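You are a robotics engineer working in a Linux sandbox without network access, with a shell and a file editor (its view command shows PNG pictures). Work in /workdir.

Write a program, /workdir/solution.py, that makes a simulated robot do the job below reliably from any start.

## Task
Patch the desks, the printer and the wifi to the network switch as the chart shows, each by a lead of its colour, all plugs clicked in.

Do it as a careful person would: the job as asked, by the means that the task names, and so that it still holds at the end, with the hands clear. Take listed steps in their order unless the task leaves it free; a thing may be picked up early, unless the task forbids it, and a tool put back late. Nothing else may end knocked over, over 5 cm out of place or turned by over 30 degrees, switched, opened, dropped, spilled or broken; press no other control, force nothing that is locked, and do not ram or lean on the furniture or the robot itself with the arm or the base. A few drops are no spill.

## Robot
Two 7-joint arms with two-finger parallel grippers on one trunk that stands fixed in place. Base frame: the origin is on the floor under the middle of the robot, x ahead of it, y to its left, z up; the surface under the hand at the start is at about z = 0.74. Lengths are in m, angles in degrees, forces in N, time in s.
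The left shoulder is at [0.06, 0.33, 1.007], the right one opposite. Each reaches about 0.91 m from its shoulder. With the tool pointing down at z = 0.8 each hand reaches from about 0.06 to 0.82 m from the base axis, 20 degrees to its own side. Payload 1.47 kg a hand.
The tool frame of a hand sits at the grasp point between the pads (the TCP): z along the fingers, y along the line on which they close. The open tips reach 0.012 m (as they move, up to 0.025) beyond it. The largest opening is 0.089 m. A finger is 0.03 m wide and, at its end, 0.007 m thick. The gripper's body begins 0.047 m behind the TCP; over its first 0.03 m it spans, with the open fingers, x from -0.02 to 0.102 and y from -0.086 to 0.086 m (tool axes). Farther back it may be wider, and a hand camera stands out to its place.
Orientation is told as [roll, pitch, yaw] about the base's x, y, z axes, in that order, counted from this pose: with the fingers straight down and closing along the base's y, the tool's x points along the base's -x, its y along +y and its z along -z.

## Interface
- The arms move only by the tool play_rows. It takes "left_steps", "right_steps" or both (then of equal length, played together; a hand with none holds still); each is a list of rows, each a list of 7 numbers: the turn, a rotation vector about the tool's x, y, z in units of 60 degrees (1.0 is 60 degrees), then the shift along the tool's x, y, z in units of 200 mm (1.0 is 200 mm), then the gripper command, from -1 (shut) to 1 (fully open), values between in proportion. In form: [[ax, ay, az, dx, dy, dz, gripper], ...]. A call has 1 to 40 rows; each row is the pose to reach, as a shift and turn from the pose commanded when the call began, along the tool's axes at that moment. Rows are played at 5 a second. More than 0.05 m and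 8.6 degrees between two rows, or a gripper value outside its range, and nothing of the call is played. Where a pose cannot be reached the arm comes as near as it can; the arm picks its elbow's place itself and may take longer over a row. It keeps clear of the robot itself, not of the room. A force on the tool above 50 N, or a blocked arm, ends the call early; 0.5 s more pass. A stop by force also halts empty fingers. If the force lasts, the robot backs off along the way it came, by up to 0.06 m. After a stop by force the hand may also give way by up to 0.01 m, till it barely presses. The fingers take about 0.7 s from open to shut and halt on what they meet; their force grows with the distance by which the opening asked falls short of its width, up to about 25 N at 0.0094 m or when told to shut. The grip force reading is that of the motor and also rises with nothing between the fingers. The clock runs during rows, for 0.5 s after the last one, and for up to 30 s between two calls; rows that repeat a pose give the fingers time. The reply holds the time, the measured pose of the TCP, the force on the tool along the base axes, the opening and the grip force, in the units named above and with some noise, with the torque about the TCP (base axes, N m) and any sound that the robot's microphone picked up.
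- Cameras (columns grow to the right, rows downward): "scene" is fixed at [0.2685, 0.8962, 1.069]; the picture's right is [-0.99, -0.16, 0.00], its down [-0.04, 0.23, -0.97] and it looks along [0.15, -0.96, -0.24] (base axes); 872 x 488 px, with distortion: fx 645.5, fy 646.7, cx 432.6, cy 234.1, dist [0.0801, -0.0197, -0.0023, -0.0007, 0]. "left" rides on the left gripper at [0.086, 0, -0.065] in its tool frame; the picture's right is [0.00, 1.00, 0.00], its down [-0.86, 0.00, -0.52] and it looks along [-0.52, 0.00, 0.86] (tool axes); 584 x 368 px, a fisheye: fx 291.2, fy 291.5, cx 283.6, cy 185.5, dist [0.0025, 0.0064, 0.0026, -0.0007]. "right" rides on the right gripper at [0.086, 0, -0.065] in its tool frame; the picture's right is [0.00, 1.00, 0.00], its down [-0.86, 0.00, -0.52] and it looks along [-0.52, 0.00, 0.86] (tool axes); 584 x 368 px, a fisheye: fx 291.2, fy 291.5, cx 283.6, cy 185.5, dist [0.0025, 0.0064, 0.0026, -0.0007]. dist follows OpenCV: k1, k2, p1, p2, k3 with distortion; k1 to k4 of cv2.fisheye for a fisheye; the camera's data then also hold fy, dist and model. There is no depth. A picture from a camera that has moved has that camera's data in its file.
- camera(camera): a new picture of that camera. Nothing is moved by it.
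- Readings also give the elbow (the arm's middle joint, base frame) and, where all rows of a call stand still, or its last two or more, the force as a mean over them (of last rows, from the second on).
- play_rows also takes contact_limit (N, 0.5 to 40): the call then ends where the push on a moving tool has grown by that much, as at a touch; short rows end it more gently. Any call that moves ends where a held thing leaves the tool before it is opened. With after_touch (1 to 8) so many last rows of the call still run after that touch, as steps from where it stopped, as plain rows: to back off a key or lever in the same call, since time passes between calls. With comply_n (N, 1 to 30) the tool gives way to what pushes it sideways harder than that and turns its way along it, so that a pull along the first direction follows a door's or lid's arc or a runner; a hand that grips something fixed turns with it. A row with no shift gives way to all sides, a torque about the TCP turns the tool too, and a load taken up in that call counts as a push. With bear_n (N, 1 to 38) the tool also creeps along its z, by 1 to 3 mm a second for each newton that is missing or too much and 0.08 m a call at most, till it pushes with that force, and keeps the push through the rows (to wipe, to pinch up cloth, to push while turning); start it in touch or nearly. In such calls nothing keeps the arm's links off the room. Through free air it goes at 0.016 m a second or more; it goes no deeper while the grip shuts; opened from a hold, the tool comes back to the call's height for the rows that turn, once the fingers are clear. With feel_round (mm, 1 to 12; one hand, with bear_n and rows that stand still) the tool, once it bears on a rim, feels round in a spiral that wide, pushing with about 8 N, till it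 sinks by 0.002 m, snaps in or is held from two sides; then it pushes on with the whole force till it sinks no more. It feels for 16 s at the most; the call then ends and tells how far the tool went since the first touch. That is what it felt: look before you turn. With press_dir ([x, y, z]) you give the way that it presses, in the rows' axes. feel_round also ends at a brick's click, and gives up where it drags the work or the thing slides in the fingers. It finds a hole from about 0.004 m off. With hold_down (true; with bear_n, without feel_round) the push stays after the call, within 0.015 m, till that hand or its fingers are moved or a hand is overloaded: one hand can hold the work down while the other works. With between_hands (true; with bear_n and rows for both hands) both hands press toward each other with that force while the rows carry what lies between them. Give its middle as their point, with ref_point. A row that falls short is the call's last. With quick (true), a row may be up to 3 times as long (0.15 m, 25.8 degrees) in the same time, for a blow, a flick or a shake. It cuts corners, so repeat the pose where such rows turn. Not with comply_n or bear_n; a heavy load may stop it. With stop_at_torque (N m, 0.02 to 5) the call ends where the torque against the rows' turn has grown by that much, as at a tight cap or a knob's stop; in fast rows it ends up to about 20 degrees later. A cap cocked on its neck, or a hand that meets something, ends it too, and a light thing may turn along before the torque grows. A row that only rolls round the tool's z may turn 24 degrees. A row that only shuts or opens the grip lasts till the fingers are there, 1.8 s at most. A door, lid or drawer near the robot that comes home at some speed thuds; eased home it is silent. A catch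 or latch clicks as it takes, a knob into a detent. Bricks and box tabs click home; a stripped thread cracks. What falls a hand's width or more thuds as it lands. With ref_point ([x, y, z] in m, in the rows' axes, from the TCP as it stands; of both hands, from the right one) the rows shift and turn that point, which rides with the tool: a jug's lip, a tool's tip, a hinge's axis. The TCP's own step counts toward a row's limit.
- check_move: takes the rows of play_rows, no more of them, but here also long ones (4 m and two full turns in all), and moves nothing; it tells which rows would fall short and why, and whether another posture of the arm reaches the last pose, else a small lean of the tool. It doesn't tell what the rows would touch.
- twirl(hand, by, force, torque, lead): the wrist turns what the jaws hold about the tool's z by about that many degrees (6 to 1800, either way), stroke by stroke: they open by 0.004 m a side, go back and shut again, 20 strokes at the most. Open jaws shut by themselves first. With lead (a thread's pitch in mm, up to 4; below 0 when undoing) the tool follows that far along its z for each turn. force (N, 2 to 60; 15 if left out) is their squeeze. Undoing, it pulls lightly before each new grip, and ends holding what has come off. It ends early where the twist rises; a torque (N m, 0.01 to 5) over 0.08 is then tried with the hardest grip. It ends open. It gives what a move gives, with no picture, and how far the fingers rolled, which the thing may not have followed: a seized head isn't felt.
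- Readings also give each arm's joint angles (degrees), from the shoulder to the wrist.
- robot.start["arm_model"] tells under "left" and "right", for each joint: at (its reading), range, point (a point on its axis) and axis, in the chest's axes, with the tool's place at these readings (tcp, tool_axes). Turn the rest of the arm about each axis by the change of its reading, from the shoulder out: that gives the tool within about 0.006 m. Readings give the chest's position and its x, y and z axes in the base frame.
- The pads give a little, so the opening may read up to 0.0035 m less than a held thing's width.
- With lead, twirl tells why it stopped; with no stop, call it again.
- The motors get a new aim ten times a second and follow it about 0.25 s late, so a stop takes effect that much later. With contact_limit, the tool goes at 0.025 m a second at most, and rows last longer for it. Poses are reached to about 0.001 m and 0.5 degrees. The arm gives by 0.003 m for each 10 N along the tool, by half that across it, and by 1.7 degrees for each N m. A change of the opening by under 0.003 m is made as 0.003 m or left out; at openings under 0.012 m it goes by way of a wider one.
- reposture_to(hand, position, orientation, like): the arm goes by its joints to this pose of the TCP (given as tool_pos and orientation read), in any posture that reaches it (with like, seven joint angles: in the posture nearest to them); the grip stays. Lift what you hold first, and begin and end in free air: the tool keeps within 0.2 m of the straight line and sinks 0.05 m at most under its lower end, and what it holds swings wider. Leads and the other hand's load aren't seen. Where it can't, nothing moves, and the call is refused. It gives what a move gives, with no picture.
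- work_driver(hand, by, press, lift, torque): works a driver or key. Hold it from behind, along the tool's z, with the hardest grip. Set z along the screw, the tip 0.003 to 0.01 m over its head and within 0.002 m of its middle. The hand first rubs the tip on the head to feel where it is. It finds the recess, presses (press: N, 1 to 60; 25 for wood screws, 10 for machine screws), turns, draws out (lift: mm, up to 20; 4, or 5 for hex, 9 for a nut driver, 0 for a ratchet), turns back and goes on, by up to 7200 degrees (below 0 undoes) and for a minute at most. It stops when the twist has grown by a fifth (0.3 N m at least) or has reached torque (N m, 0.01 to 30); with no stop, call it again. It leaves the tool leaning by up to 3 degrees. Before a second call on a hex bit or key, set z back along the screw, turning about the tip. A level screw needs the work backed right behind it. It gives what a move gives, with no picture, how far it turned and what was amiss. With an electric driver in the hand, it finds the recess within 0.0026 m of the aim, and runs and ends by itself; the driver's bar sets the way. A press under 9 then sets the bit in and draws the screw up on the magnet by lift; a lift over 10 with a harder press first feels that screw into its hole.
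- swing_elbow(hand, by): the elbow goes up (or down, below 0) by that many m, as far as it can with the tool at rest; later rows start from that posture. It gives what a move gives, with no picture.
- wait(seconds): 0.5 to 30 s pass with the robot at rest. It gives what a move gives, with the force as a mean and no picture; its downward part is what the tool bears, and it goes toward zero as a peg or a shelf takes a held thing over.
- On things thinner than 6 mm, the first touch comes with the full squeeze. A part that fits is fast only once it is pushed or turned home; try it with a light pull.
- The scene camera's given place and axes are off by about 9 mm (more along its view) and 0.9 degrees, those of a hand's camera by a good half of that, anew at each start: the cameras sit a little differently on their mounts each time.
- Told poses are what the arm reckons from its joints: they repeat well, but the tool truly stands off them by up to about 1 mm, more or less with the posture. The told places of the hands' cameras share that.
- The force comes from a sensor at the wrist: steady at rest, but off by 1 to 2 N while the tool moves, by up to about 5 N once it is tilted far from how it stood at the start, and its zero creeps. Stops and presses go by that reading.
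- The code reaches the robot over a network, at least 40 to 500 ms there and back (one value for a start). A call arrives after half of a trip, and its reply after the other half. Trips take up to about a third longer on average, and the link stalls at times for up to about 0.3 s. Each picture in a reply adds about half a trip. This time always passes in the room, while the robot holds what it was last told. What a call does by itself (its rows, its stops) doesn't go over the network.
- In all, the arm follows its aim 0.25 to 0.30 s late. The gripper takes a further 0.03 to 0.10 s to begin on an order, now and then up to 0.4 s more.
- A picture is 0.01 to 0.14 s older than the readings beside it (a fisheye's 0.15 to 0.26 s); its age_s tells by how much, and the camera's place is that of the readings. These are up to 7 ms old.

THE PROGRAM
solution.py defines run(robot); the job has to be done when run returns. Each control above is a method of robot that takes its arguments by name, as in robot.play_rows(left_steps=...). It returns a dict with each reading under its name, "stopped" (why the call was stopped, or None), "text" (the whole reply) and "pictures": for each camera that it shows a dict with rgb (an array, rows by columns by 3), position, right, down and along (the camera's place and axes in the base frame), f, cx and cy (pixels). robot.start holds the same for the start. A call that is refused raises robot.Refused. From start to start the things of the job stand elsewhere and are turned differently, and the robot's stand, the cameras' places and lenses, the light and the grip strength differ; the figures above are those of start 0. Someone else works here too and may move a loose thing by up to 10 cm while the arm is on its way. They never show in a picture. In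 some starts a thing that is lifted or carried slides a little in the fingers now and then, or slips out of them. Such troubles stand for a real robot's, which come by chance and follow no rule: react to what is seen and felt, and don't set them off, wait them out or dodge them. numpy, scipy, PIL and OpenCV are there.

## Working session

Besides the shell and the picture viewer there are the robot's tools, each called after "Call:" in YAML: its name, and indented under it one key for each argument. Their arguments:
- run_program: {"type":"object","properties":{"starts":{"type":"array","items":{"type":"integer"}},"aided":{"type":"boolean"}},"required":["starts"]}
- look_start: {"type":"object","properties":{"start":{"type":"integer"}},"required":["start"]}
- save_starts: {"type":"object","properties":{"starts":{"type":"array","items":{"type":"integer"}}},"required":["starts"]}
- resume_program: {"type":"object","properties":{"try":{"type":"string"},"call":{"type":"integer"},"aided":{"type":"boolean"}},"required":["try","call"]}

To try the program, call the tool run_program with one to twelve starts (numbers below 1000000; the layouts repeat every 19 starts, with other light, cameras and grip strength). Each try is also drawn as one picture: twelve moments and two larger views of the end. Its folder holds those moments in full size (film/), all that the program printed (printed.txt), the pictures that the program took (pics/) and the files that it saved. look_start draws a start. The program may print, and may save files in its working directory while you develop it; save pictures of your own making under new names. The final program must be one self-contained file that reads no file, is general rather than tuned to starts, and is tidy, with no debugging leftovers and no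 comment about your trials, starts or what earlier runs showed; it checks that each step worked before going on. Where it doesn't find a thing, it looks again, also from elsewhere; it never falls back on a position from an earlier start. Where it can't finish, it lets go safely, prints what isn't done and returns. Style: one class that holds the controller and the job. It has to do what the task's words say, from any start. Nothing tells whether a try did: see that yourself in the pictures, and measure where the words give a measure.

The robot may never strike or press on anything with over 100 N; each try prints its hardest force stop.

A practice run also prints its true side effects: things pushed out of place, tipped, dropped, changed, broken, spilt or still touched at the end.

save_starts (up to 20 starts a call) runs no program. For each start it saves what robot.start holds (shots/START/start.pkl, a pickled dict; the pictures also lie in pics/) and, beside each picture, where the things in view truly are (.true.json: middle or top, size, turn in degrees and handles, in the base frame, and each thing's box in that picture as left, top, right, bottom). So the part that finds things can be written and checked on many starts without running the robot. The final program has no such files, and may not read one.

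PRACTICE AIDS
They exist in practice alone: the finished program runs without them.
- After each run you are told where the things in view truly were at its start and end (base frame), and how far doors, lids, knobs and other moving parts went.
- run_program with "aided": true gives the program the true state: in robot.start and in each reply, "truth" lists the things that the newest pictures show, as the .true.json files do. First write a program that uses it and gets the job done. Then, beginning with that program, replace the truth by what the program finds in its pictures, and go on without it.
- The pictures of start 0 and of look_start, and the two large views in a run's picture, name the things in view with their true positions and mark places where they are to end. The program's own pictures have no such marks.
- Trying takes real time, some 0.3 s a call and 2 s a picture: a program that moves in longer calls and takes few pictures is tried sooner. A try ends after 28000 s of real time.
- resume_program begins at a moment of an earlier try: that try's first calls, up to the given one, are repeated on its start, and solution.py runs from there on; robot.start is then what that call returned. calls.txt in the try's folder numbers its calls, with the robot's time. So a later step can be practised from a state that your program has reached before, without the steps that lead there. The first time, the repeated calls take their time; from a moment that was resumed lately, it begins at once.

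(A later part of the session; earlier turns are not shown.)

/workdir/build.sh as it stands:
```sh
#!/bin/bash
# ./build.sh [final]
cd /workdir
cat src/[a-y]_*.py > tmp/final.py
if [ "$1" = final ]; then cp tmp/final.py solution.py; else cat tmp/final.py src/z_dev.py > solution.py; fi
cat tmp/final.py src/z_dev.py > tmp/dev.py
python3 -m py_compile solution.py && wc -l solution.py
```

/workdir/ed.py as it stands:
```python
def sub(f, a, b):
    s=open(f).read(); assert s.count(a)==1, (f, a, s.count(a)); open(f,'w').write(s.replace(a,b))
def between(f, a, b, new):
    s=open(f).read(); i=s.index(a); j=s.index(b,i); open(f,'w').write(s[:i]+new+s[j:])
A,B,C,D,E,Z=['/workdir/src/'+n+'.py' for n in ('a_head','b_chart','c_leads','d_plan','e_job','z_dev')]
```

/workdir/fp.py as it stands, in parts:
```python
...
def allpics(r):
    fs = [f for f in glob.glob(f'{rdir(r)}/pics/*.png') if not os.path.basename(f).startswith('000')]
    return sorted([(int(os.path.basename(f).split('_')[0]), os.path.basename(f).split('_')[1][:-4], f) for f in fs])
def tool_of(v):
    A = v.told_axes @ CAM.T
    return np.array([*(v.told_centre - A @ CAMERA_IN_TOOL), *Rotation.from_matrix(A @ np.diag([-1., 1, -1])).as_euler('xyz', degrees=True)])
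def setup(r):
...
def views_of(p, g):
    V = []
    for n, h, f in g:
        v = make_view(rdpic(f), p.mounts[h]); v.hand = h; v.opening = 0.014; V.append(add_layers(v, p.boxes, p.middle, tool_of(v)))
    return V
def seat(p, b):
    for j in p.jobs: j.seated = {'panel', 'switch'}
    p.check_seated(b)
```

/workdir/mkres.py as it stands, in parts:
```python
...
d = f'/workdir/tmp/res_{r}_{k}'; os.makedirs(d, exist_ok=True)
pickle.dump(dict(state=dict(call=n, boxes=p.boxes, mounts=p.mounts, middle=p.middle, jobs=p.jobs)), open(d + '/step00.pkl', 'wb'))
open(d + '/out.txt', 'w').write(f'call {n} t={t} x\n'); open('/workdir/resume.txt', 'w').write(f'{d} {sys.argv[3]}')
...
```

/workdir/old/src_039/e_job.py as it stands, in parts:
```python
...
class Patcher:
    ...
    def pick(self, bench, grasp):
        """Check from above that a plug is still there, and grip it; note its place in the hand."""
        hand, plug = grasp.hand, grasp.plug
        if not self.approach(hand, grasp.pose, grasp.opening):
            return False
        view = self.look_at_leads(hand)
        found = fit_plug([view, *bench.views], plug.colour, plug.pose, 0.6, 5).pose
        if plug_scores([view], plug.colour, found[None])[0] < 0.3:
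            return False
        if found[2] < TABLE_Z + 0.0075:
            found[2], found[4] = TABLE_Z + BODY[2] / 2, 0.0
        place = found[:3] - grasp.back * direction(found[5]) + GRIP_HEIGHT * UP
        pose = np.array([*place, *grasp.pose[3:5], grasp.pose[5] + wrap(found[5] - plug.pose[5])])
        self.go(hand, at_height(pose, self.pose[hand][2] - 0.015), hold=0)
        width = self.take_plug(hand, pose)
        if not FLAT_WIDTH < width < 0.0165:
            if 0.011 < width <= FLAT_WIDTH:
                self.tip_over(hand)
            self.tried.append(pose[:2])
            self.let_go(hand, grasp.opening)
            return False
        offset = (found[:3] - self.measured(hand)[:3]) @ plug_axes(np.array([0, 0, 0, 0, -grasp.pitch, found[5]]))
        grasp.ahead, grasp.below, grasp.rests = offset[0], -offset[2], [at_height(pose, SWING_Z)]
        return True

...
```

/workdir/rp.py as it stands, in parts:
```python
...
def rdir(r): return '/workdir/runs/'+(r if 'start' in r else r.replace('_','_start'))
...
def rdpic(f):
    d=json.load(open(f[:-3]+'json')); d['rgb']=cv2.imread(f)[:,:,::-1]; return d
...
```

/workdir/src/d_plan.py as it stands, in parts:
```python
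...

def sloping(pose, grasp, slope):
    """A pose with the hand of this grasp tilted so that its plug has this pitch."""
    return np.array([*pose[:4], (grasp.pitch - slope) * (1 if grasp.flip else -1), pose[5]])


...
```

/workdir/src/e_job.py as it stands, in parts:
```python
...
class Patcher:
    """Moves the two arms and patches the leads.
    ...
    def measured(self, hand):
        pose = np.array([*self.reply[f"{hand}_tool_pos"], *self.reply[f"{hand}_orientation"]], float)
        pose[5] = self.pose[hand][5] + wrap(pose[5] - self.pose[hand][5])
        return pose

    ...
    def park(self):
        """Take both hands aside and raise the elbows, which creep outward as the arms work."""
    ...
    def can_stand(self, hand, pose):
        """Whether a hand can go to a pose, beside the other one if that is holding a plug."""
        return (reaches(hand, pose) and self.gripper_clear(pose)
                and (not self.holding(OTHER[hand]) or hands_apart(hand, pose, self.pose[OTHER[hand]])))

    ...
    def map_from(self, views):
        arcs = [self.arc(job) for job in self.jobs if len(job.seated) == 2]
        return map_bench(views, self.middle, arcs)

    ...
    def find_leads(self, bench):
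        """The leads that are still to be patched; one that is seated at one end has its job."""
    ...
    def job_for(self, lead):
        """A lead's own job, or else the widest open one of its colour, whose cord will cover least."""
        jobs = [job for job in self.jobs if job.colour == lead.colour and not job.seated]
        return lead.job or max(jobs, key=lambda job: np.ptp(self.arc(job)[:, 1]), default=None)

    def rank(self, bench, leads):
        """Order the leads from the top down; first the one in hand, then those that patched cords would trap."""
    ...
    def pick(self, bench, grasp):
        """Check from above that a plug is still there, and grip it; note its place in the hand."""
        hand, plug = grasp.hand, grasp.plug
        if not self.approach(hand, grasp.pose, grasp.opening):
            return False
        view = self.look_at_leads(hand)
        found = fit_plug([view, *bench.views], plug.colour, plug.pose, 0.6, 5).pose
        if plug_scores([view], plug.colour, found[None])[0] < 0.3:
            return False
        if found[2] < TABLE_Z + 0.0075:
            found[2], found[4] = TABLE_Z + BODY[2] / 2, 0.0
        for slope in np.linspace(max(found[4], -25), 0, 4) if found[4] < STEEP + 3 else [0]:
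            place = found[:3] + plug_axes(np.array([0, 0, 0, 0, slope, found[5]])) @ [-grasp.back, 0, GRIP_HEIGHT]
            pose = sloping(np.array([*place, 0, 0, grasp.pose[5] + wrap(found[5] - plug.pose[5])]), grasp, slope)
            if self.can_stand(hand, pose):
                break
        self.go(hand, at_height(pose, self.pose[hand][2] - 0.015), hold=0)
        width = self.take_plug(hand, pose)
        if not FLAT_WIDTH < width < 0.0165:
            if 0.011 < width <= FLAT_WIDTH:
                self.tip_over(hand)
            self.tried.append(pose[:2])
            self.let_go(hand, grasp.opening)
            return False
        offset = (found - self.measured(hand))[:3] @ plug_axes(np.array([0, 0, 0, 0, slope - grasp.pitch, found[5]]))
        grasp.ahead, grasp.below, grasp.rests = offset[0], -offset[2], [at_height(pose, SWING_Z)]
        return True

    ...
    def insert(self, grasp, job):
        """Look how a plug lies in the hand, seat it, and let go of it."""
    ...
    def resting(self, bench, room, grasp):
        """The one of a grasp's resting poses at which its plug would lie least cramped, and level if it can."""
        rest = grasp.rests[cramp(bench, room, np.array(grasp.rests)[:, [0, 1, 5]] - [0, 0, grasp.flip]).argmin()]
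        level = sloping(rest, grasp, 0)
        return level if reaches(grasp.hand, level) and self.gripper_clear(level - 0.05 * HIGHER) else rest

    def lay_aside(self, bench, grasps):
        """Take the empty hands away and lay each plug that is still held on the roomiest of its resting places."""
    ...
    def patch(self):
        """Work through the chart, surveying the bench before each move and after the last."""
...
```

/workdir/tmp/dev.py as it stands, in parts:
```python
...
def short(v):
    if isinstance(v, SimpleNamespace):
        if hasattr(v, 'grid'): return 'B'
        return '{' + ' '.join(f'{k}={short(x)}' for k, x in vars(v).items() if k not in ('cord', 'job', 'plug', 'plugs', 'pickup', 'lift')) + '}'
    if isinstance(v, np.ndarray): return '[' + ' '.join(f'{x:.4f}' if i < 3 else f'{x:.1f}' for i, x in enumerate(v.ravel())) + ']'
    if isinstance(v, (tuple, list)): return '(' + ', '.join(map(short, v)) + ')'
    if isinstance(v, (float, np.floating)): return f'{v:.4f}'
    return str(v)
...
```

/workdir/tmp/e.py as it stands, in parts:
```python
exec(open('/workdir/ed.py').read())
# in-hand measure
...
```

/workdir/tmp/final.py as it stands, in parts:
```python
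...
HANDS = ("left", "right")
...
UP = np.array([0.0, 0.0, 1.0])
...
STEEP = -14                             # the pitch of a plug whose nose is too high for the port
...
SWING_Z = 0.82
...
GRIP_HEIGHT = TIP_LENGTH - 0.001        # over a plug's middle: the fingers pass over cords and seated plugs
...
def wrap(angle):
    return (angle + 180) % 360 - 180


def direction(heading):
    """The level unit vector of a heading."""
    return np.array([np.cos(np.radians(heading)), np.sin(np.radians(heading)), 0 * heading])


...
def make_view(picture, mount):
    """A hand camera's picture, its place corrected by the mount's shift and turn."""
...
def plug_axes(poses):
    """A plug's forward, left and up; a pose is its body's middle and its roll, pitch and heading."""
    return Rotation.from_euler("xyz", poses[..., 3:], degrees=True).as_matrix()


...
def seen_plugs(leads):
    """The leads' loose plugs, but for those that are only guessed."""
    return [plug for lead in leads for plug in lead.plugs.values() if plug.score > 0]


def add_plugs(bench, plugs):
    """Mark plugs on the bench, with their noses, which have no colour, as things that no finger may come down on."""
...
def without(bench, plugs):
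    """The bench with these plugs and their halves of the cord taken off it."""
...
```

```bash
cd /workdir && awk '/PATCH green/{c++} c==1' runs/042_start202/out.txt | cut -c1-175 | head -130
```

```text
  PATCH green {'panel': 3, 'switch': 1} {grasps=({hand=right flip=0 pose=[0.3253 0.0458 0.7719 0.0 0.0 37.1] opening=0.0280 back=0.0085 pitch=0 cost=0.0768}, {hand=left flip=0
  > pick B {hand=right flip=0 pose=[0.3253 0.0458 0.7719 0.0 0.0 37.1] opening=0.0280 back=0.0085 pitch=0 cost=0.0768} {colour=1 pose=[0.3320 0.0509 0.7484 0.0 -14.1 37.1] sco
      #18 t=888.8 l n=7 cl=None p=[0.3606, 0.4199, 1.0608] o=[-0.2, 0.2, 59.8] F=[0.3, 0.5, -0.7] w=0.0144 J=[-15, -32, -1, 131, 0, 81, -136] ez=1.28
      #18 t=888.8 r n=7 cl=None p=[0.3244, 0.0465, 0.8986] o=[-0.2, 0.4, 37.1] F=[-0.1, -0.6, -0.4] w=0.0275 J=[27, 4, 28, 125, -2, 52, -160] ez=1.30
      #19 t=890.3 r n=4 cl=None p=[0.3261, 0.0451, 0.8449] o=[-0.1, 0.0, 37.1] F=[-0.2, -0.4, -0.6] w=0.0275 J=[27, 9, 28, 129, -6, 43, -158] ez=1.29
      #21 t=892.1 r n=3 cl=None p=[0.3207, 0.0434, 0.8301] o=[0.4, -19.7, 36.9] F=[0.1, 0.0, -0.5] w=0.0275 J=[30, 3, 24, 146, -28, 14, -137] ez=1.30
  > take right [0.3213 0.0428 0.7694 0.0 -19.4 37.0] 
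      #22 t=896.8 r n=18 cl=3 p=[0.3216, 0.042, 0.7699] o=[0.0, -19.3, 37.1] F=[-0.4, -0.5, -0.5] w=0.0275 J=[38, 15, 12, 142, -58, 8, -112] ez=1.28 stopped in row 18 (right h
      #23 t=897.9 r n=1 cl=None p=[0.3215, 0.0423, 0.7712] o=[0.0, -19.3, 37.1] F=[-0.1, -0.5, -0.6] w=0.0275 J=[38, 15, 12, 142, -57, 8, -113] ez=1.28
      #24 t=899.2 r n=1 cl=None p=[0.3214, 0.0421, 0.7711] o=[0.0, -19.3, 37.1] F=[-0.2, -0.4, -0.5] w=0.0184 J=[38, 15, 12, 142, -57, 8, -113] ez=1.28
  < take 0.0184
      #25 t=900.4 r n=1 cl=None p=[0.3214, 0.0421, 0.7711] o=[0.0, -19.3, 37.1] F=[-0.1, -0.5, -0.6] w=0.0229 J=[38, 15, 12, 142, -57, 8, -113] ez=1.28
  > take right [0.3213 0.0428 0.7682 0.0 -19.4 37.0] 
      #26 t=902.2 r n=5 cl=3 p=[0.3215, 0.042, 0.7699] o=[0.0, -19.3, 37.1] F=[-0.3, -0.5, -0.4] w=0.0229 J=[38, 15, 12, 142, -57, 8, -113] ez=1.28 stopped in row 5 (right han
      #27 t=903.1 r n=1 cl=None p=[0.3213, 0.0431, 0.7711] o=[0.0, -19.3, 37.1] F=[-0.4, -0.5, -0.6] w=0.0229 J=[38, 15, 12, 142, -57, 8, -113] ez=1.28
      #28 t=904.2 r n=1 cl=None p=[0.3213, 0.0431, 0.7711] o=[0.0, -19.3, 37.1] F=[-0.4, -0.5, -0.6] w=0.0184 J=[38, 15, 12, 142, -57, 8, -113] ez=1.28
  < take 0.0184
      #29 t=905.7 r n=1 cl=None p=[0.3213, 0.0431, 0.7711] o=[0.0, -19.3, 37.1] F=[-0.4, -0.3, -0.8] w=0.0209 J=[38, 15, 12, 142, -57, 8, -113] ez=1.28
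      #30 t=907.5 r n=5 cl=10 p=[0.325, 0.0377, 0.7728] o=[15.2, -19.1, 37.2] F=[-0.5, 0.8, -0.5] w=0.0209 J=[2, 21, 38, 147, -45, -3, -138] ez=1.26 stopped in row 5 (right ha
      #31 t=908.7 r n=1 cl=None p=[0.3246, 0.0374, 0.7731] o=[15.2, -19.1, 37.1] F=[-0.7, 0.0, 1.8] w=0.0128 J=[2, 21, 38, 147, -45, -3, -138] ez=1.27
      #32 t=910.2 r n=4 cl=10 p=[0.3215, 0.043, 0.7735] o=[0.2, -19.5, 37.0] F=[-0.5, 0.6, 2.2] w=0.0128 J=[41, 14, 9, 143, -55, 7, -115] ez=1.28
      #33 t=911.4 r n=1 cl=None p=[0.3217, 0.0422, 0.7721] o=[-0.4, -19.3, 37.1] F=[-0.3, -0.1, -0.6] w=0.0212 J=[41, 14, 9, 142, -55, 8, -114] ez=1.28
      #34 t=913.1 r n=5 cl=10 p=[0.3157, 0.0515, 0.7729] o=[-22.1, -19.5, 36.9] F=[-1.5, 0.7, 4.2] w=0.0216 J=[55, 18, 10, 132, -58, 38, -100] ez=1.27
      #35 t=914.2 r n=1 cl=None p=[0.3157, 0.0514, 0.773] o=[-22.7, -19.6, 37.2] F=[-1.6, -0.3, 5.0] w=0.0167 J=[55, 18, 10, 132, -58, 39, -100] ez=1.27
      #36 t=916.0 r n=5 cl=10 p=[0.3229, 0.0422, 0.7744] o=[-0.6, -19.4, 37.1] F=[-0.8, -1.3, 9.1] w=0.0167 J=[40, 14, 10, 142, -54, 8, -115] ez=1.28
      #37 t=917.5 r n=1 cl=None p=[0.3226, 0.0421, 0.7743] o=[-0.7, -19.3, 37.1] F=[-0.3, -0.3, -0.9] w=0.0281 J=[40, 14, 10, 142, -54, 9, -115] ez=1.28
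      #38 t=921.5 r n=5 cl=4 p=[0.3224, 0.0405, 0.8501] o=[-0.1, -19.1, 36.9] F=[-0.5, -0.2, -0.9] w=0.0281 J=[32, -1, 23, 146, -19, 17, -145] ez=1.30
  < pick False
  > lay_aside B () 
      #39 t=922.6 l n=1 cl=None p=[0.3606, 0.42, 1.0606] o=[-0.2, 0.3, 59.8] F=[0.1, 0.4, -0.2] w=0.0203 J=[-15, -32, -1, 131, 0, 81, -136] ez=1.28
      #40 t=923.5 l n=1 cl=4 p=[0.3606, 0.42, 1.0606] o=[-0.2, 0.3, 59.8] F=[0.3, 0.2, -0.3] w=0.0203 J=[-15, -32, -1, 131, 0, 81, -136] ez=1.28
      #41 t=924.5 l n=1 cl=None p=[0.3606, 0.42, 1.0606] o=[-0.2, 0.3, 59.8] F=[0.0, 0.5, -0.1] w=0.0203 J=[-15, -32, -1, 131, 0, 81, -136] ez=1.28
      #42 t=925.6 l n=2 cl=None p=[0.3603, 0.4199, 1.0599] o=[-0.2, 0.3, 59.8] F=[0.3, 0.3, -0.4] w=0.0203 J=[-15, -32, -1, 131, 0, 81, -136] ez=1.28
      #43 t=926.7 r n=1 cl=None p=[0.3224, 0.0404, 0.8499] o=[-0.1, -19.0, 36.9] F=[-0.3, -0.2, -0.9] w=0.0212 J=[32, -1, 23, 146, -19, 17, -145] ez=1.30
      #44 t=927.6 r n=1 cl=4 p=[0.3221, 0.0403, 0.8551] o=[-0.1, -19.0, 36.9] F=[-0.2, -0.4, -0.9] w=0.0212 J=[32, -2, 23, 146, -17, 18, -146] ez=1.30
      #45 t=928.5 r n=1 cl=None p=[0.3222, 0.0404, 0.8998] o=[-0.1, -19.0, 36.9] F=[0.2, -0.6, -1.0] w=0.0212 J=[34, -8, 22, 144, -7, 26, -154] ez=1.30
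      #46 t=932.1 r n=14 cl=None p=[0.3606, -0.4199, 1.0612] o=[0.0, 0.0, -60.0] F=[-0.3, -0.3, -0.6] w=0.0212 J=[-2, -33, -11, 131, -6, 82, -130] ez=1.28
  < lay_aside None
== step 1 call 46 t=932.1 real=138 cpu=12 seated=6
      #47 t=933.3 l n=1 cl=None p=[0.3604, 0.42, 1.0598] o=[0.1, -0.1, 59.8] F=[0.3, 0.6, 0.0] w=0.0137 J=[-15, -32, -1, 131, -1, 81, -136] ez=1.28
      #47 t=933.3 r n=1 cl=None p=[0.3607, -0.4195, 1.0613] o=[0.0, -0.1, -59.9] F=[0.0, -0.5, -0.6] w=0.014 J=[-2, -33, -11, 131, -6, 82, -130] ez=1.28
      #48 t=934.4 l n=2 cl=None p=[0.3594, 0.42, 1.0598] o=[-0.3, 0.2, 60.4] F=[0.5, 0.3, -0.4] w=0.0137 J=[-15, -33, -1, 131, 0, 81, -136] ez=1.28
      #48 t=934.4 r n=2 cl=None p=[0.36, -0.4199, 1.06] o=[0.0, -0.1, -59.9] F=[-0.1, -0.6, -0.8] w=0.014 J=[-2, -33, -11, 131, -6, 82, -130] ez=1.28
      #49 t=937.1 l n=10 cl=None p=[0.5195, 0.4295, 0.947] o=[0.3, 12.9, 20.8] F=[0.0, 0.4, -0.5] w=0.0137 J=[-8, 11, -5, 105, 2, 77, -173] ez=1.28
      #49 t=937.1 r n=10 cl=None p=[0.5233, -0.3136, 0.9476] o=[-0.1, 12.8, -8.9] F=[-0.2, -0.6, -0.6] w=0.014 J=[11, 10, -11, 106, 4, 76, -172] ez=1.29
      #52 t=939.8 l n=6 cl=None p=[0.4162, 0.3172, 0.9749] o=[-0.2, -6.0, 7.7] F=[0.3, 0.4, -0.3] w=0.0137 J=[0, -27, 2, 143, 0, 58, -170] ez=1.29
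      #52 t=939.8 r n=6 cl=None p=[0.4163, -0.204, 0.9741] o=[0.0, -5.9, 0.0] F=[-0.2, -0.9, -0.8] w=0.014 J=[20, -22, 0, 139, -2, 58, -158] ez=1.30
      #55 t=942.5 l n=6 cl=None p=[0.4526, 0.1849, 0.9397] o=[0.1, 20.1, 0.5] F=[0.3, 0.3, -0.2] w=0.0137 J=[8, 7, 10, 111, 5, 81, -164] ez=1.29
      #55 t=942.5 r n=6 cl=None p=[0.4529, -0.0833, 0.9402] o=[0.1, 20.1, 0.0] F=[0.1, -0.5, -1.0] w=0.014 J=[24, 14, 4, 102, 9, 82, -155] ez=1.28
      #58 t=945.4 l n=7 cl=None p=[0.2635, 0.1862, 0.9555] o=[-0.2, 5.9, -0.2] F=[0.1, 0.6, -0.4] w=0.0137 J=[14, -43, 15, 152, 14, 75, -159] ez=1.26
      #58 t=945.4 r n=7 cl=None p=[0.2628, -0.0834, 0.9564] o=[0.1, 5.8, 0.0] F=[0.0, -0.6, -0.8] w=0.014 J=[33, -27, 13, 143, 11, 68, -140] ez=1.29
      #61 t=948.3 l n=7 cl=None p=[0.3033, 0.3893, 0.9519] o=[0.1, 10.0, 19.7] F=[0.2, 0.5, -0.2] w=0.0137 J=[-2, -36, -10, 149, -5, 76, -169] ez=1.28
      #61 t=948.3 r n=7 cl=None p=[0.3081, -0.264, 0.9507] o=[0.0, 10.2, 0.1] F=[0.0, -0.3, -0.6] w=0.014 J=[22, -34, -8, 148, -2, 75, -164] ez=1.28
Traceback (most recent call last):
  File "solution.py", line 2034, in run
    p.cap = int(open('/workdir/resume.txt').read().split()[1]); p.patch(); p.park()
                                                                ~~~~~~~^^
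  File "solution.py", line 1884, in patch
    action = self.next_action(self.survey(failures))
                              ~~~~~~~~~~~^^^^^^^^^^
  File "solution.py", line 1981, in survey
    if s.step >= s.cap: raise KeyError('limit')
                        ^^^^^^^^^^^^^^^^^^^^^^^
KeyError: 'limit'
END steps=1 seated=6 t=948.3 real=173 cpu=15
```

```bash
cd /workdir && python3 - <<'EOF'
exec(open('/workdir/ed.py').read())
sub(E, '''        for slope in np.linspace(max(found[4], -25), 0, 4) if found[4] < STEEP + 3 else [0]:
            place = found[:3] + plug_axes(np.array([0, 0, 0, 0, slope, found[5]])) @ [-grasp.back, 0, GRIP_HEIGHT]
            pose = sloping(np.array([*place, 0, 0, grasp.pose[5] + wrap(found[5] - plug.pose[5])]), grasp, slope)
            if self.can_stand(hand, pose):
                break
''', '''        place = found[:3] - grasp.back * direction(found[5]) + GRIP_HEIGHT * UP
        pose = np.array([*place, *grasp.pose[3:5], grasp.pose[5] + wrap(found[5] - plug.pose[5])])
''')
sub(E, '''        offset = (found - self.measured(hand))[:3] @ plug_axes(np.array([0, 0, 0, 0, slope - grasp.pitch, found[5]]))''',
'''        offset = (found[:3] - self.measured(hand)[:3]) @ plug_axes(np.array([0, 0, 0, 0, -grasp.pitch, found[5]]))''')
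sub(D, '''def sloping(pose, grasp, slope):
    """A pose with the hand of this grasp tilted so that its plug has this pitch."""
    return np.array([*pose[:4], (grasp.pitch - slope) * (1 if grasp.flip else -1), pose[5]])''',
'''def levelled(pose, grasp):
    """A pose with the hand of this grasp tilted so that its plug is level."""
    return np.array([*pose[:4], grasp.pitch if grasp.flip else -grasp.pitch, pose[5]])''')
sub(E, "level = sloping(rest, grasp, 0)", "level = levelled(rest, grasp)")
EOF
cat > t64.py <<'EOF'
exec(open('/workdir/fp.py').read())
r='039_202'
calls = [l.split() for l in open(rdir(r) + '/calls.txt')]
cams = [c for c in calls if c[3] == 'camera']
P=allpics(r)
for c,p in zip(cams,P):
    if 330<p[0]<560: 
        v=make_view(rdpic(p[2]),np.zeros(6)); print(c[:2],p[:2],tool_of(v).round(3))
EOF
./build.sh; python3 t64.py; sed -n 355,385p runs/039_start202/calls.txt | cut -c1-150; sed -n '/def __init__/,/def go/p' src/e_job.py; sed -n '/^def reaches/,/^def /p' src/d_plan.py
```

```text
2036 solution.py
['301', '526.1'] (344, 'left') [ 0.544  0.425  0.948  0.23  13.11  20.346]
['302', '526.5'] (345, 'right') [ 0.546 -0.308  0.947 -0.153 13.042 -8.531]
['304', '528.8'] (347, 'left') [ 0.441  0.312  0.975  0.002 -6.004  7.572]
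['305', '529.2'] (348, 'right') [ 0.44  -0.199  0.974 -0.249 -5.878 -0.023]
['307', '531.5'] (350, 'left') [ 0.477  0.18   0.94  -0.253 19.961 -0.262]
['308', '531.9'] (351, 'right') [ 0.477 -0.078  0.939 -0.154 19.939 -0.021]
['310', '534.4'] (353, 'left') [ 0.288  0.18   0.958 -0.351  6.264 -0.199]
['311', '534.8'] (354, 'right') [ 0.287 -0.078  0.956 -0.052  6.111 -0.014]
['313', '537.2'] (356, 'left') [ 0.328  0.383  0.953  0.229  9.787 18.489]
['314', '537.6'] (357, 'right') [ 0.331 -0.257  0.951  0.04   9.816  0.207]
['334', '593.2'] (379, 'left') [ 0.544  0.424  0.948 -0.142 13.414 20.003]
['335', '593.5'] (380, 'right') [ 0.547 -0.308  0.949  0.182 12.752 -8.53 ]
['337', '595.8'] (382, 'left') [ 0.441  0.312  0.975  0.026 -6.149  7.509]
['338', '596.2'] (383, 'right') [ 0.44  -0.198  0.974 -0.059 -5.96  -0.035]
['340', '598.5'] (385, 'left') [ 0.478  0.18   0.94  -0.22  20.031 -0.119]
['341', '598.9'] (386, 'right') [ 0.476 -0.078  0.939 -0.145 19.962 -0.106]
['343', '601.4'] (388, 'left') [ 0.288  0.18   0.957 -0.008  6.196  0.079]
['344', '601.7'] (389, 'right') [ 0.287 -0.078  0.956  0.13   5.98   0.054]
['346', '604.3'] (391, 'left') [ 0.329  0.383  0.952 -0.056 10.    18.097]
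['347', '604.7'] (392, 'right') [ 0.331 -0.258  0.951 -0.344 10.048  0.022]
['350', '619.1'] (396, 'right') [ 0.353  0.126  0.843 -0.147 -0.056  9.08 ]
['358', '637.2'] (404, 'left') [ 0.341  0.177  0.9    0.076  0.07  12.707]
['360', '639.4'] (406, 'left') [ 0.412  0.269  0.906  0.081  0.059 12.727]
['362', '641.6'] (408, 'left') [ 0.303  0.168  0.906  0.084  0.071 12.734]
['364', '643.9'] (410, 'left') [ 0.445  0.125  0.906 -0.429  0.182 12.698]
['367', '651.1'] (414, 'left') [ 0.339  0.174  0.845  0.108  0.123 18.688]
['377', '680.4'] (424, 'right') [ 0.488 -0.013  0.854 -0.043 -0.033  0.123]
['489', '862.0'] (541, 'left') [ 0.52   0.428  0.947 -0.001 13.192 20.811]
['490', '862.4'] (542, 'right') [ 0.522 -0.312  0.948 -0.151 12.937 -8.952]
['492', '864.7'] (544, 'left') [ 0.417  0.317  0.975 -0.316 -6.034  7.903]
['493', '865.1'] (545, 'right') [ 0.416 -0.203  0.974 -0.148 -6.059  0.111]
['495', '867.4'] (547, 'left') [ 0.453  0.184  0.94  -0.108 20.107 -0.032]
['496', '867.8'] (548, 'right') [ 0.452 -0.082  0.939  0.044 20.137  0.097]
['498', '870.3'] (550, 'left') [ 0.264  0.185  0.957  0.155  6.266 -0.013]
['499', '870.7'] (551, 'right') [ 0.263 -0.082  0.957 -0.299  6.003 -0.206]
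['501', '873.2'] (553, 'left') [ 0.304  0.39   0.952 -0.052  9.9   19.691]
['502', '873.5'] (554, 'right') [ 0.307 -0.261  0.95   0.187 10.137  0.079]
['505', '887.5'] (557, 'right') [ 0.324  0.048  0.845  0.004  0.031 35.977]
355 631.1 s play_rows
356 634.5 s play_rows
357 637.0 s play_rows
358 637.2 s camera
359 639.1 s play_rows
360 639.4 s camera
361 641.4 s play_rows
362 641.6 s camera
363 643.7 s play_rows
364 643.9 s camera
365 648.6 s play_rows
366 650.9 s play_rows
367 651.1 s camera
368 653.1 s play_rows
369 658.2 s play_rows
370 659.5 s play_rows
371 662.9 s play_rows
372 666.2 s play_rows
373 669.8 s play_rows
374 671.3 s play_rows
375 679.2 s play_rows
376 680.1 s play_rows
377 680.4 s camera
378 682.6 s play_rows
379 684.9 s play_rows
380 686.3 s play_rows
381 687.6 s play_rows
382 688.6 s play_rows
383 689.5 s play_rows
384 691.4 s play_rows
385 692.6 s play_rows
    def __init__(self, robot):
        self.robot, self.reply, self.sounds = robot, robot.start, ""
        self.pose = {hand: np.zeros(6) for hand in HANDS}
        self.pose = {hand: self.measured(hand) for hand in HANDS}
        self.opening = dict.fromkeys(HANDS, LOOK_OPENING)
        self.mounts = {hand: np.zeros(6) for hand in HANDS}
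        self.boxes, self.middle, self.labels, self.jobs = {}, None, {}, []
        self.tried = []         # places of earlier grasps that did not patch a lead
        self.moves = []         # the colours and parts of the leads moved since one was patched
        self.patience = 6       # how many more swings may be spent on undoing weaves
        self.in_hand = None     # where the lead that is being worked on was last laid

    # ------------------------------------------------------------ moving

    def measured(self, hand):
        pose = np.array([*self.reply[f"{hand}_tool_pos"], *self.reply[f"{hand}_orientation"]], float)
        pose[5] = self.pose[hand][5] + wrap(pose[5] - self.pose[hand][5])
        return pose

    def force(self, hand):
        return np.array(self.reply[f"{hand}_ft_force"], float)

    def width(self, hand):
        return self.reply[f"{hand}_opening"]

    def row(self, hand, pose):
        axes = tool_axes(*self.pose[hand][3:])
        turn = Rotation.from_matrix(axes.T @ tool_axes(*pose[3:])).as_rotvec(degrees=True)
        shift = axes.T @ (pose[:3] - self.pose[hand][:3])
        return [*map(float, turn / 60), *map(float, shift / 0.2), 2 * self.opening[hand] / FULL_OPENING - 1]

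    def move(self, routes, step=0.045, hold=1, pressing=False, **limits):
        """Take the hands through their poses in straight lines; false if they were stopped or fell short.

        Unless a hand is pressing, and so stands off its aim, its pose is then read anew.
        """
        stops = np.array([[self.pose[hand], *route, *route[-1:] * (max(map(len, routes.values())) - len(route))]
                          for hand, route in routes.items()]).swapaxes(0, 1)
        path = []
        for start, end in itertools.pairwise(stops):
            count = np.linalg.norm((end - start).reshape(-1, 2, 3), axis=-1) / [step, min(600 * step, 8)]
            path += list(np.linspace(start, end, int(np.ceil(max(count.max(), 1))) + 1)[1:])
        path = np.array(path + path[-1:] * hold)
        self.sounds = ""
        for first in range(0, len(path), 20):
            parts = dict(zip(routes, path[first:first + 20].swapaxes(0, 1)))
            self.reply = self.robot.play_rows(
                **{f"{hand}_steps": [self.row(hand, pose) for pose in part] for hand, part in parts.items()}, **limits)
            self.sounds += " ".join(line for line in self.reply["text"].splitlines() if "heard" in line)
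            for hand, part in parts.items():
                self.pose[hand] = part[-1]
            stopped = self.reply["stopped"] or "out of reach" in self.reply["text"]
            if stopped:
                break
        if stopped or not pressing:
            self.pose.update({hand: self.measured(hand) for hand in routes})
        return not stopped

    def go(self, hand, *route, **options):
def reaches(hand, pose):
    """Whether a hand can stand at a pose, clear of both shoulders.

    A hand that is turned inward of its arm makes the elbow swing out, on the right toward the file rack.
    """
    own, other = (pose[:2] - SHOULDERS[which][:2] for which in (hand, OTHER[hand]))
    least = max(28 - 90 * np.hypot(*own), {"left": -12, "right": 6}[hand])
    return (FOLDED < stretch(hand, pose) < REACH and np.hypot(*own) > 0.23 and np.hypot(*other) > 0.275
            and SIDE[hand] * pose[1] > -0.25 and least < SIDE[hand] * (pose[5] - heading_of(own)) < 300)


@functools.cache
def gripper_points():
```

```bash
cd /workdir && cat > mkres2.py <<'EOF'
exec(open('/workdir/fp.py').read())
r = '039_202'; p, S = setup(r)
b = p.map_from(views_of(p, S[5])); seat(p, b); b = p.map_from(b.views)
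leads = [l for l in p.find_leads(b) if p.job_for(l)]; add_plugs(b, seen_plugs(leads))
p.holding = lambda h: False
lead = min(Patcher.rank(p, b, leads), key=lambda l: min(np.linalg.norm(q.pose[:2] - [0.36, 0.127]) for q in l.plugs.values()))
print(short(lead.pickup))
w = without(b, lead.plugs.values()); w.views = []
d = '/workdir/tmp/res_202_hand'; os.makedirs(d, exist_ok=True)
pickle.dump(dict(state=dict(call=375, boxes=p.boxes, mounts=p.mounts, middle=p.middle, jobs=p.jobs, held=(w, lead.pickup, p.jobs.index(p.job_for(lead))))), open(d + '/step00.pkl', 'wb'))
open(d + '/out.txt', 'w').write(f'call 375 t=679.2 x\n'); open('/workdir/resume.txt', 'w').write(f'{d} 1')
print([sorted(j.seated) for j in p.jobs], p.job_for(lead))
EOF
python3 - <<'EOF'
exec(open('/workdir/ed.py').read())
sub(Z, '''            p.cap = int(open('/workdir/resume.txt').read().split()[1]); p.patch(); p.park()''',
'''            if hasattr(p, 'held'):
                w, plan, k = p.held; p.opening = dict.fromkeys(HANDS, 0.0); p.kind = None
                for g in plan.grasps: g.ahead, g.below = 0.0085, 0.0235
                plan.grasps[0].rests = [plan.swing[2]]; plan.grasps[1].rests = [np.array([0.339, 0.174, SWING_Z, 0, 0, 18.7])]
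                p.insert(plan.grasps[0], p.jobs[k]); p.lay_aside(w, plan.grasps)
            p.cap = int(open('/workdir/resume.txt').read().split()[1]); p.patch(); p.park()''')
EOF
./build.sh; time python3 mkres2.py
```

```text
2041 solution.py
{grasps=({hand=right flip=0 pose=[0.3535 0.1243 0.7701 0.0 0.0 8.8] opening=0.0280 back=0.0085 pitch=0 cost=0.0178}, {hand=left flip=0 pose=[0.3399 0.1781 0.7694 0.0 0.0 9.3] opening=0.0280 back=0.0085 pitch=0 cost=0.0047}) swing=([0.3415 0.1234 0.8200 0.0 0.0 8.8], [0.3390 0.0737 0.8200 0.0 0.0 1.3], [0.3159 0.0117 0.8200 20.0 0.0 -8.7]) cost=0.2516}
[['panel', 'switch'], [], ['panel', 'switch'], [], ['panel', 'switch'], [], [], []] namespace(colour=1, ports={'panel': 3, 'switch': 1}, seated=set())
real	0m13.480s
user	0m13.417s
sys	0m0.200s
```

Call:
resume_program:
  try: "039_start202"
  call: 375

```text
start 202: the program ran to its end; ended at 865 s after 105 calls; force stops 0; side effects: none; picture: runs/043_start202/film.png
truly, at the start (base frame, m): blue patch lead middle [0.334, 0.085, 0.743]; blue plug middle [0.457, 0.114, 0.746], turned -85.0 degrees; blue plug middle [0.46, 0.075, 0.746], turned -86.0 degrees; blue patch lead middle [0.366, -0.17, 0.744]; blue plug middle [0.49, -0.145, 0.746], turned -84.0 degrees; blue plug middle [0.493, -0.183, 0.746], turned -89.0 degrees; blue patch lead middle [0.454, 0.291, 0.746]; blue plug middle [0.546, 0.374, 0.746], turned -50.0 degrees; blue plug middle [0.571, 0.343, 0.746], turned -50.0 degrees; green patch lead middle [0.346, -0.072, 0.746]; green plug middle [0.466, -0.044, 0.75], turned 108.0 degrees; green plug middle [0.471, -0.073, 0.746], turned 88.0 degrees; green patch lead middle [0.337, 0.173, 0.743]; green plug middle [0.463, 0.194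, 0.746], turned -89.0 degrees; green plug middle [0.463, 0.154, 0.746], turned -90.0 degrees; green patch lead middle [0.362, -0.231, 0.743]
truly, at the end (base frame, m): blue patch lead middle [0.451, 0.064, 0.763]; blue plug middle [0.537, 0.227, 0.78], turned -90.0 degrees; blue plug middle [0.538, -0.098, 0.78], turned -91.0 degrees; blue patch lead middle [0.452, 0.119, 0.759]; blue plug middle [0.538, 0.283, 0.78], turned -88.0 degrees; blue plug middle [0.538, -0.042, 0.78], turned -91.0 degrees; blue patch lead middle [0.454, 0.291, 0.746]; blue plug middle [0.546, 0.374, 0.746], turned -50.0 degrees; blue plug middle [0.571, 0.343, 0.746], turned -50.0 degrees; green patch lead middle [0.47, 0.009, 0.772]; green plug middle [0.538, 0.171, 0.78], turned 92.0 degrees; green plug middle [0.537, -0.154, 0.78], turned 88.0 degrees; green patch lead middle [0.425, 0.09, 0.767]; green plug middle [0.538, 0.199, 0.78], turned -90.0 degrees; green plug middle [0.538, -0.015, 0.78], turned -90.0 degrees; green patch lead middle [0.362, -0.231, 0.743]
END steps=1 seated=8 t=864.6 real=350 cpu=17
```

```bash
cd /workdir && sed -n 1,34p runs/043_start202/out.txt | cut -c1-175; echo ...; sed -n '35,$p' runs/043_start202/out.txt | grep -v '^      #' | cut -c1-260 | grep -v '^  under\|^  pairs' | head -70
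```

```text
RESUMED /workdir/tmp/res_202_hand/step00.pkl
      #1 t=680.2 r n=1 cl=None p=[0.4885, -0.0142, 0.8546] o=[0.0, -0.1, 0.1] F=[-0.2, -0.1, -0.4] w=0.0144 J=[8, 22, 31, 111, -14, 50, -134] ez=1.26
  inhand a4.6 b27.0 p-26.4
  < insert False
  > lay_aside B ({hand=right flip=0 pose=[0.3535 0.1243 0.7701 0.0 0.0 8.8] opening=0.0280 back=0.0085 pitch=-26.4286 cost=0.0178 ahead=0.0046 below=0.0270 rests=([0.3159 0.01
      #3 t=685.9 l n=6 cl=4 p=[0.4876, 0.1995, 0.9706] o=[0.0, -0.1, 0.2] F=[0.5, 0.5, -0.9] w=0.0144 J=[5, -4, 12, 121, 1, 63, -164] ez=1.30
      #3 t=685.9 r n=6 cl=4 p=[0.4889, -0.014, 0.9706] o=[0.0, -0.1, 0.1] F=[-0.2, -0.4, -0.5] w=0.0144 J=[6, 14, 34, 102, -8, 67, -138] ez=1.28
      #4 t=693.6 l n=9 cl=4 p=[0.3388, 0.1742, 0.9698] o=[-0.1, 0.1, 18.5] F=[0.3, 0.7, -1.0] w=0.0144 J=[8, -32, 18, 144, 10, 67, -142] ez=1.28
      #4 t=693.6 r n=9 cl=4 p=[0.3162, 0.0124, 0.9709] o=[20.1, 26.6, -8.6] F=[-0.1, -0.5, -0.5] w=0.0144 J=[2, -8, 34, 128, 40, 70, -149] ez=1.30
      #5 t=700.4 l n=8 cl=4 p=[0.3388, 0.1737, 0.8203] o=[-0.1, 0.1, 18.5] F=[0.3, 0.7, -0.7] w=0.0144 J=[9, -14, 22, 158, 9, 35, -139] ez=1.30
      #5 t=700.4 r n=8 cl=4 p=[0.3154, 0.0107, 0.8188] o=[19.6, 26.5, -8.7] F=[0.4, 0.0, -0.2] w=0.0144 J=[5, 11, 36, 136, 40, 43, -158] ez=1.29
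  > put_down right 
      #6 t=703.9 r n=16 cl=3 p=[0.316, 0.0105, 0.7755] o=[19.6, 26.4, -8.7] F=[0.5, -0.3, -0.4] w=0.0144 J=[6, 19, 35, 136, 39, 36, -160] ez=1.27 stopped in row 14 (right hand
      #7 t=704.8 r n=1 cl=None p=[0.3158, 0.0103, 0.7767] o=[19.6, 26.5, -8.7] F=[0.4, -0.3, -0.6] w=0.0144 J=[6, 19, 35, 136, 39, 36, -160] ez=1.27
      #8 t=705.9 r n=1 cl=None p=[0.3158, 0.0103, 0.7766] o=[19.6, 26.5, -8.7] F=[0.3, -0.4, -0.4] w=0.0245 J=[6, 19, 35, 136, 39, 36, -160] ez=1.27
      #9 t=707.4 r n=1 cl=4 p=[0.3154, 0.0106, 0.7948] o=[19.6, 26.4, -8.7] F=[0.2, -0.1, -0.4] w=0.0245 J=[6, 15, 36, 137, 39, 39, -159] ez=1.28
      #10 t=708.5 r n=1 cl=None p=[0.3153, 0.0105, 0.7946] o=[19.6, 26.4, -8.7] F=[0.2, -0.1, -0.5] w=0.0544 J=[6, 15, 36, 137, 39, 39, -159] ez=1.28
      #11 t=711.6 r n=4 cl=4 p=[0.316, 0.0107, 0.8544] o=[19.6, 26.4, -8.8] F=[0.3, -0.3, -0.4] w=0.0544 J=[4, 5, 36, 135, 40, 50, -156] ez=1.29
  < put_down None
  > put_down left 
      #12 t=715.8 l n=16 cl=3 p=[0.3386, 0.1733, 0.7678] o=[-0.1, 0.1, 18.5] F=[0.2, 1.1, 0.4] w=0.0144 J=[7, -2, 23, 160, 3, 22, -134] ez=1.30 stopped in row 16 (left hand): 
      #13 t=716.8 l n=1 cl=None p=[0.3386, 0.1735, 0.7689] o=[-0.1, 0.1, 18.5] F=[0.2, 0.6, -0.7] w=0.0144 J=[7, -3, 23, 160, 3, 23, -134] ez=1.30
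      #14 t=717.9 l n=1 cl=None p=[0.3387, 0.1735, 0.7689] o=[-0.1, 0.1, 18.5] F=[0.2, 1.0, -0.7] w=0.0245 J=[7, -3, 23, 160, 3, 23, -134] ez=1.30
      #15 t=719.4 l n=1 cl=4 p=[0.3385, 0.1735, 0.7864] o=[-0.2, 0.1, 18.5] F=[0.4, 0.6, -1.1] w=0.0245 J=[8, -7, 22, 160, 6, 27, -137] ez=1.30
      #16 t=720.5 l n=1 cl=None p=[0.3386, 0.1735, 0.7864] o=[-0.1, 0.1, 18.5] F=[0.6, 0.5, -0.8] w=0.0544 J=[8, -7, 22, 160, 6, 27, -137] ez=1.30
      #17 t=724.0 l n=4 cl=4 p=[0.3389, 0.1737, 0.8549] o=[-0.2, 0.0, 18.5] F=[0.5, 0.5, -1.0] w=0.0544 J=[10, -20, 20, 156, 10, 43, -140] ez=1.30
  < put_down None
  < lay_aside None
== step 0 call 17 t=724.0 real=75 cpu=1 seated=6
      #18 t=725.1 l n=2 cl=None p=[0.338, 0.1739, 0.9001] o=[-0.2, 0.0, 18.5] F=[0.1, 0.9, -0.9] w=0.0144 J=[11, -26, 18, 152, 10, 53, -140] ez=1.29
      #18 t=725.1 r n=2 cl=None p=[0.316, 0.01, 0.8998] o=[19.6, 26.3, -8.9] F=[0.2, -0.5, -0.5] w=0.0144 J=[3, -1, 35, 133, 40, 58, -153] ez=1.30
      #19 t=728.2 l n=12 cl=None p=[0.3615, 0.4202, 1.0604] o=[-0.1, 0.0, 60.0] F=[0.6, 0.5, -0.6] w=0.0144 J=[-12, -32, -3, 131, -2, 81, -135] ez=1.28
      #19 t=728.2 r n=12 cl=None p=[0.3604, -0.4199, 1.0596] o=[0.0, 0.0, -60.0] F=[0.0, -0.4, -0.6] w=0.0144 J=[-29, -33, 9, 131, 5, 81, -142] ez=1.28
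      #20 t=731.0 l n=10 cl=None p=[0.5426, 0.4239, 0.9464] o=[0.3, 13.1, 20.2] F=[0.1, 0.4, -0.8] w=0.0144 J=[-6, 16, -6, 99, 3, 79, -173] ez=1.27
...
  seated fill [1.0, 1.0, 1.0, 1.0, 1.0, 1.0]
  lead green cost=-6.95 pickup=0.05 job=False sure=True l:[0.3473 0.1749 0.7458 0.0 -0.1 11.5]/0.66 r:[0.3196 0.0190 0.7458 0.0 -1.4 -32.4]/0.67
  lead blue cost=-3.24 pickup=None job=False sure=True l:[0.5432 0.3718 0.7463 0.0 2.8 39.5]/0.79 r:[0.5681 0.3411 0.7468 0.0 5.8 36.0]/0.78
  lead red cost=-2.82 pickup=None job=False sure=True l:[0.5018 0.0257 0.7460 0.0 -2.1 25.1]/0.73 r:[0.5158 -0.0144 0.7462 0.0 -3.4 29.3]/0.56
  lead green cost=0.00 pickup=None job=False sure=True l:[0.4875 -0.2375 0.7476 0.0 -7.2 -11.8]/0.73 r:[0.4781 -0.2767 0.7470 0.0 -4.4 -12.4]/0.73
  lead yellow cost=6.76 pickup=None job=False sure=True l:[0.5194 0.2796 0.7467 0.0 4.6 -22.8]/0.61 r:[0.5034 0.2431 0.7469 0.0 -6.5 -23.2]/0.70
  < advance True
  PATCH green {'panel': 3, 'switch': 1} {grasps=({hand=right flip=0 pose=[0.3124 0.0236 0.7693 0.0 0.0 -32.4] opening=0.0280 back=0.0085 pitch=0 cost=0.0148}, {hand=left flip=0 pose=[0.3390 0.1732 0.7693 0.0 0.0 11.5] opening=0.0280 back=0.0085 pitch=0 cost=0.
  > pick B {hand=right flip=0 pose=[0.3124 0.0236 0.7693 0.0 0.0 -32.4] opening=0.0280 back=0.0085 pitch=0 cost=0.0148} {colour=1 pose=[0.3196 0.0190 0.7458 0.0 -1.4 -32.4] score=0.6675}
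  > take right [0.3119 0.0245 0.7695 0.0 0.0 -31.2] 
  < take 0.0144
  < pick True
  < find_partner (B, {colour=1 pose=[0.3445 0.1731 0.7468 0.0 3.0 9.0] score=0.7886})
  > pick B {hand=left flip=0 pose=[0.3361 0.1717 0.7703 0.0 0.0 9.0] opening=0.0280 back=0.0085 pitch=0 cost=0.0001} {colour=1 pose=[0.3445 0.1731 0.7468 0.0 3.0 9.0] score=0.7886}
  > take left [0.3360 0.1718 0.7695 0.0 0.0 8.1] 
  < take 0.0144
  < pick True
  < present True
  > push [0.0000 0.0000 0.0005 0.0 0.0]
  < push inf
  < push_home True
  inhand a6.5 b24.7 p-0.0
  < insert True
  > push [0.0000 0.0000 0.0005 0.0 0.0]
  < push inf
  < push_home True
  inhand a7.9 b23.9 p-1.7
  < insert True
== step 1 call 88 t=845.9 real=328 cpu=14 seated=8
Traceback (most recent call last):
  File "solution.py", line 2036, in run
    p.cap = int(open('/workdir/resume.txt').read().split()[1]); p.patch(); p.park()
                                                                ~~~~~~~^^
  File "solution.py", line 1881, in patch
    action = self.next_action(self.survey(failures))
                              ~~~~~~~~~~~^^^^^^^^^^
  File "solution.py", line 1978, in survey
    if s.step >= s.cap: raise KeyError('limit')
                        ^^^^^^^^^^^^^^^^^^^^^^^
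KeyError: 'limit'
END steps=1 seated=8 t=864.6 real=350 cpu=17
```

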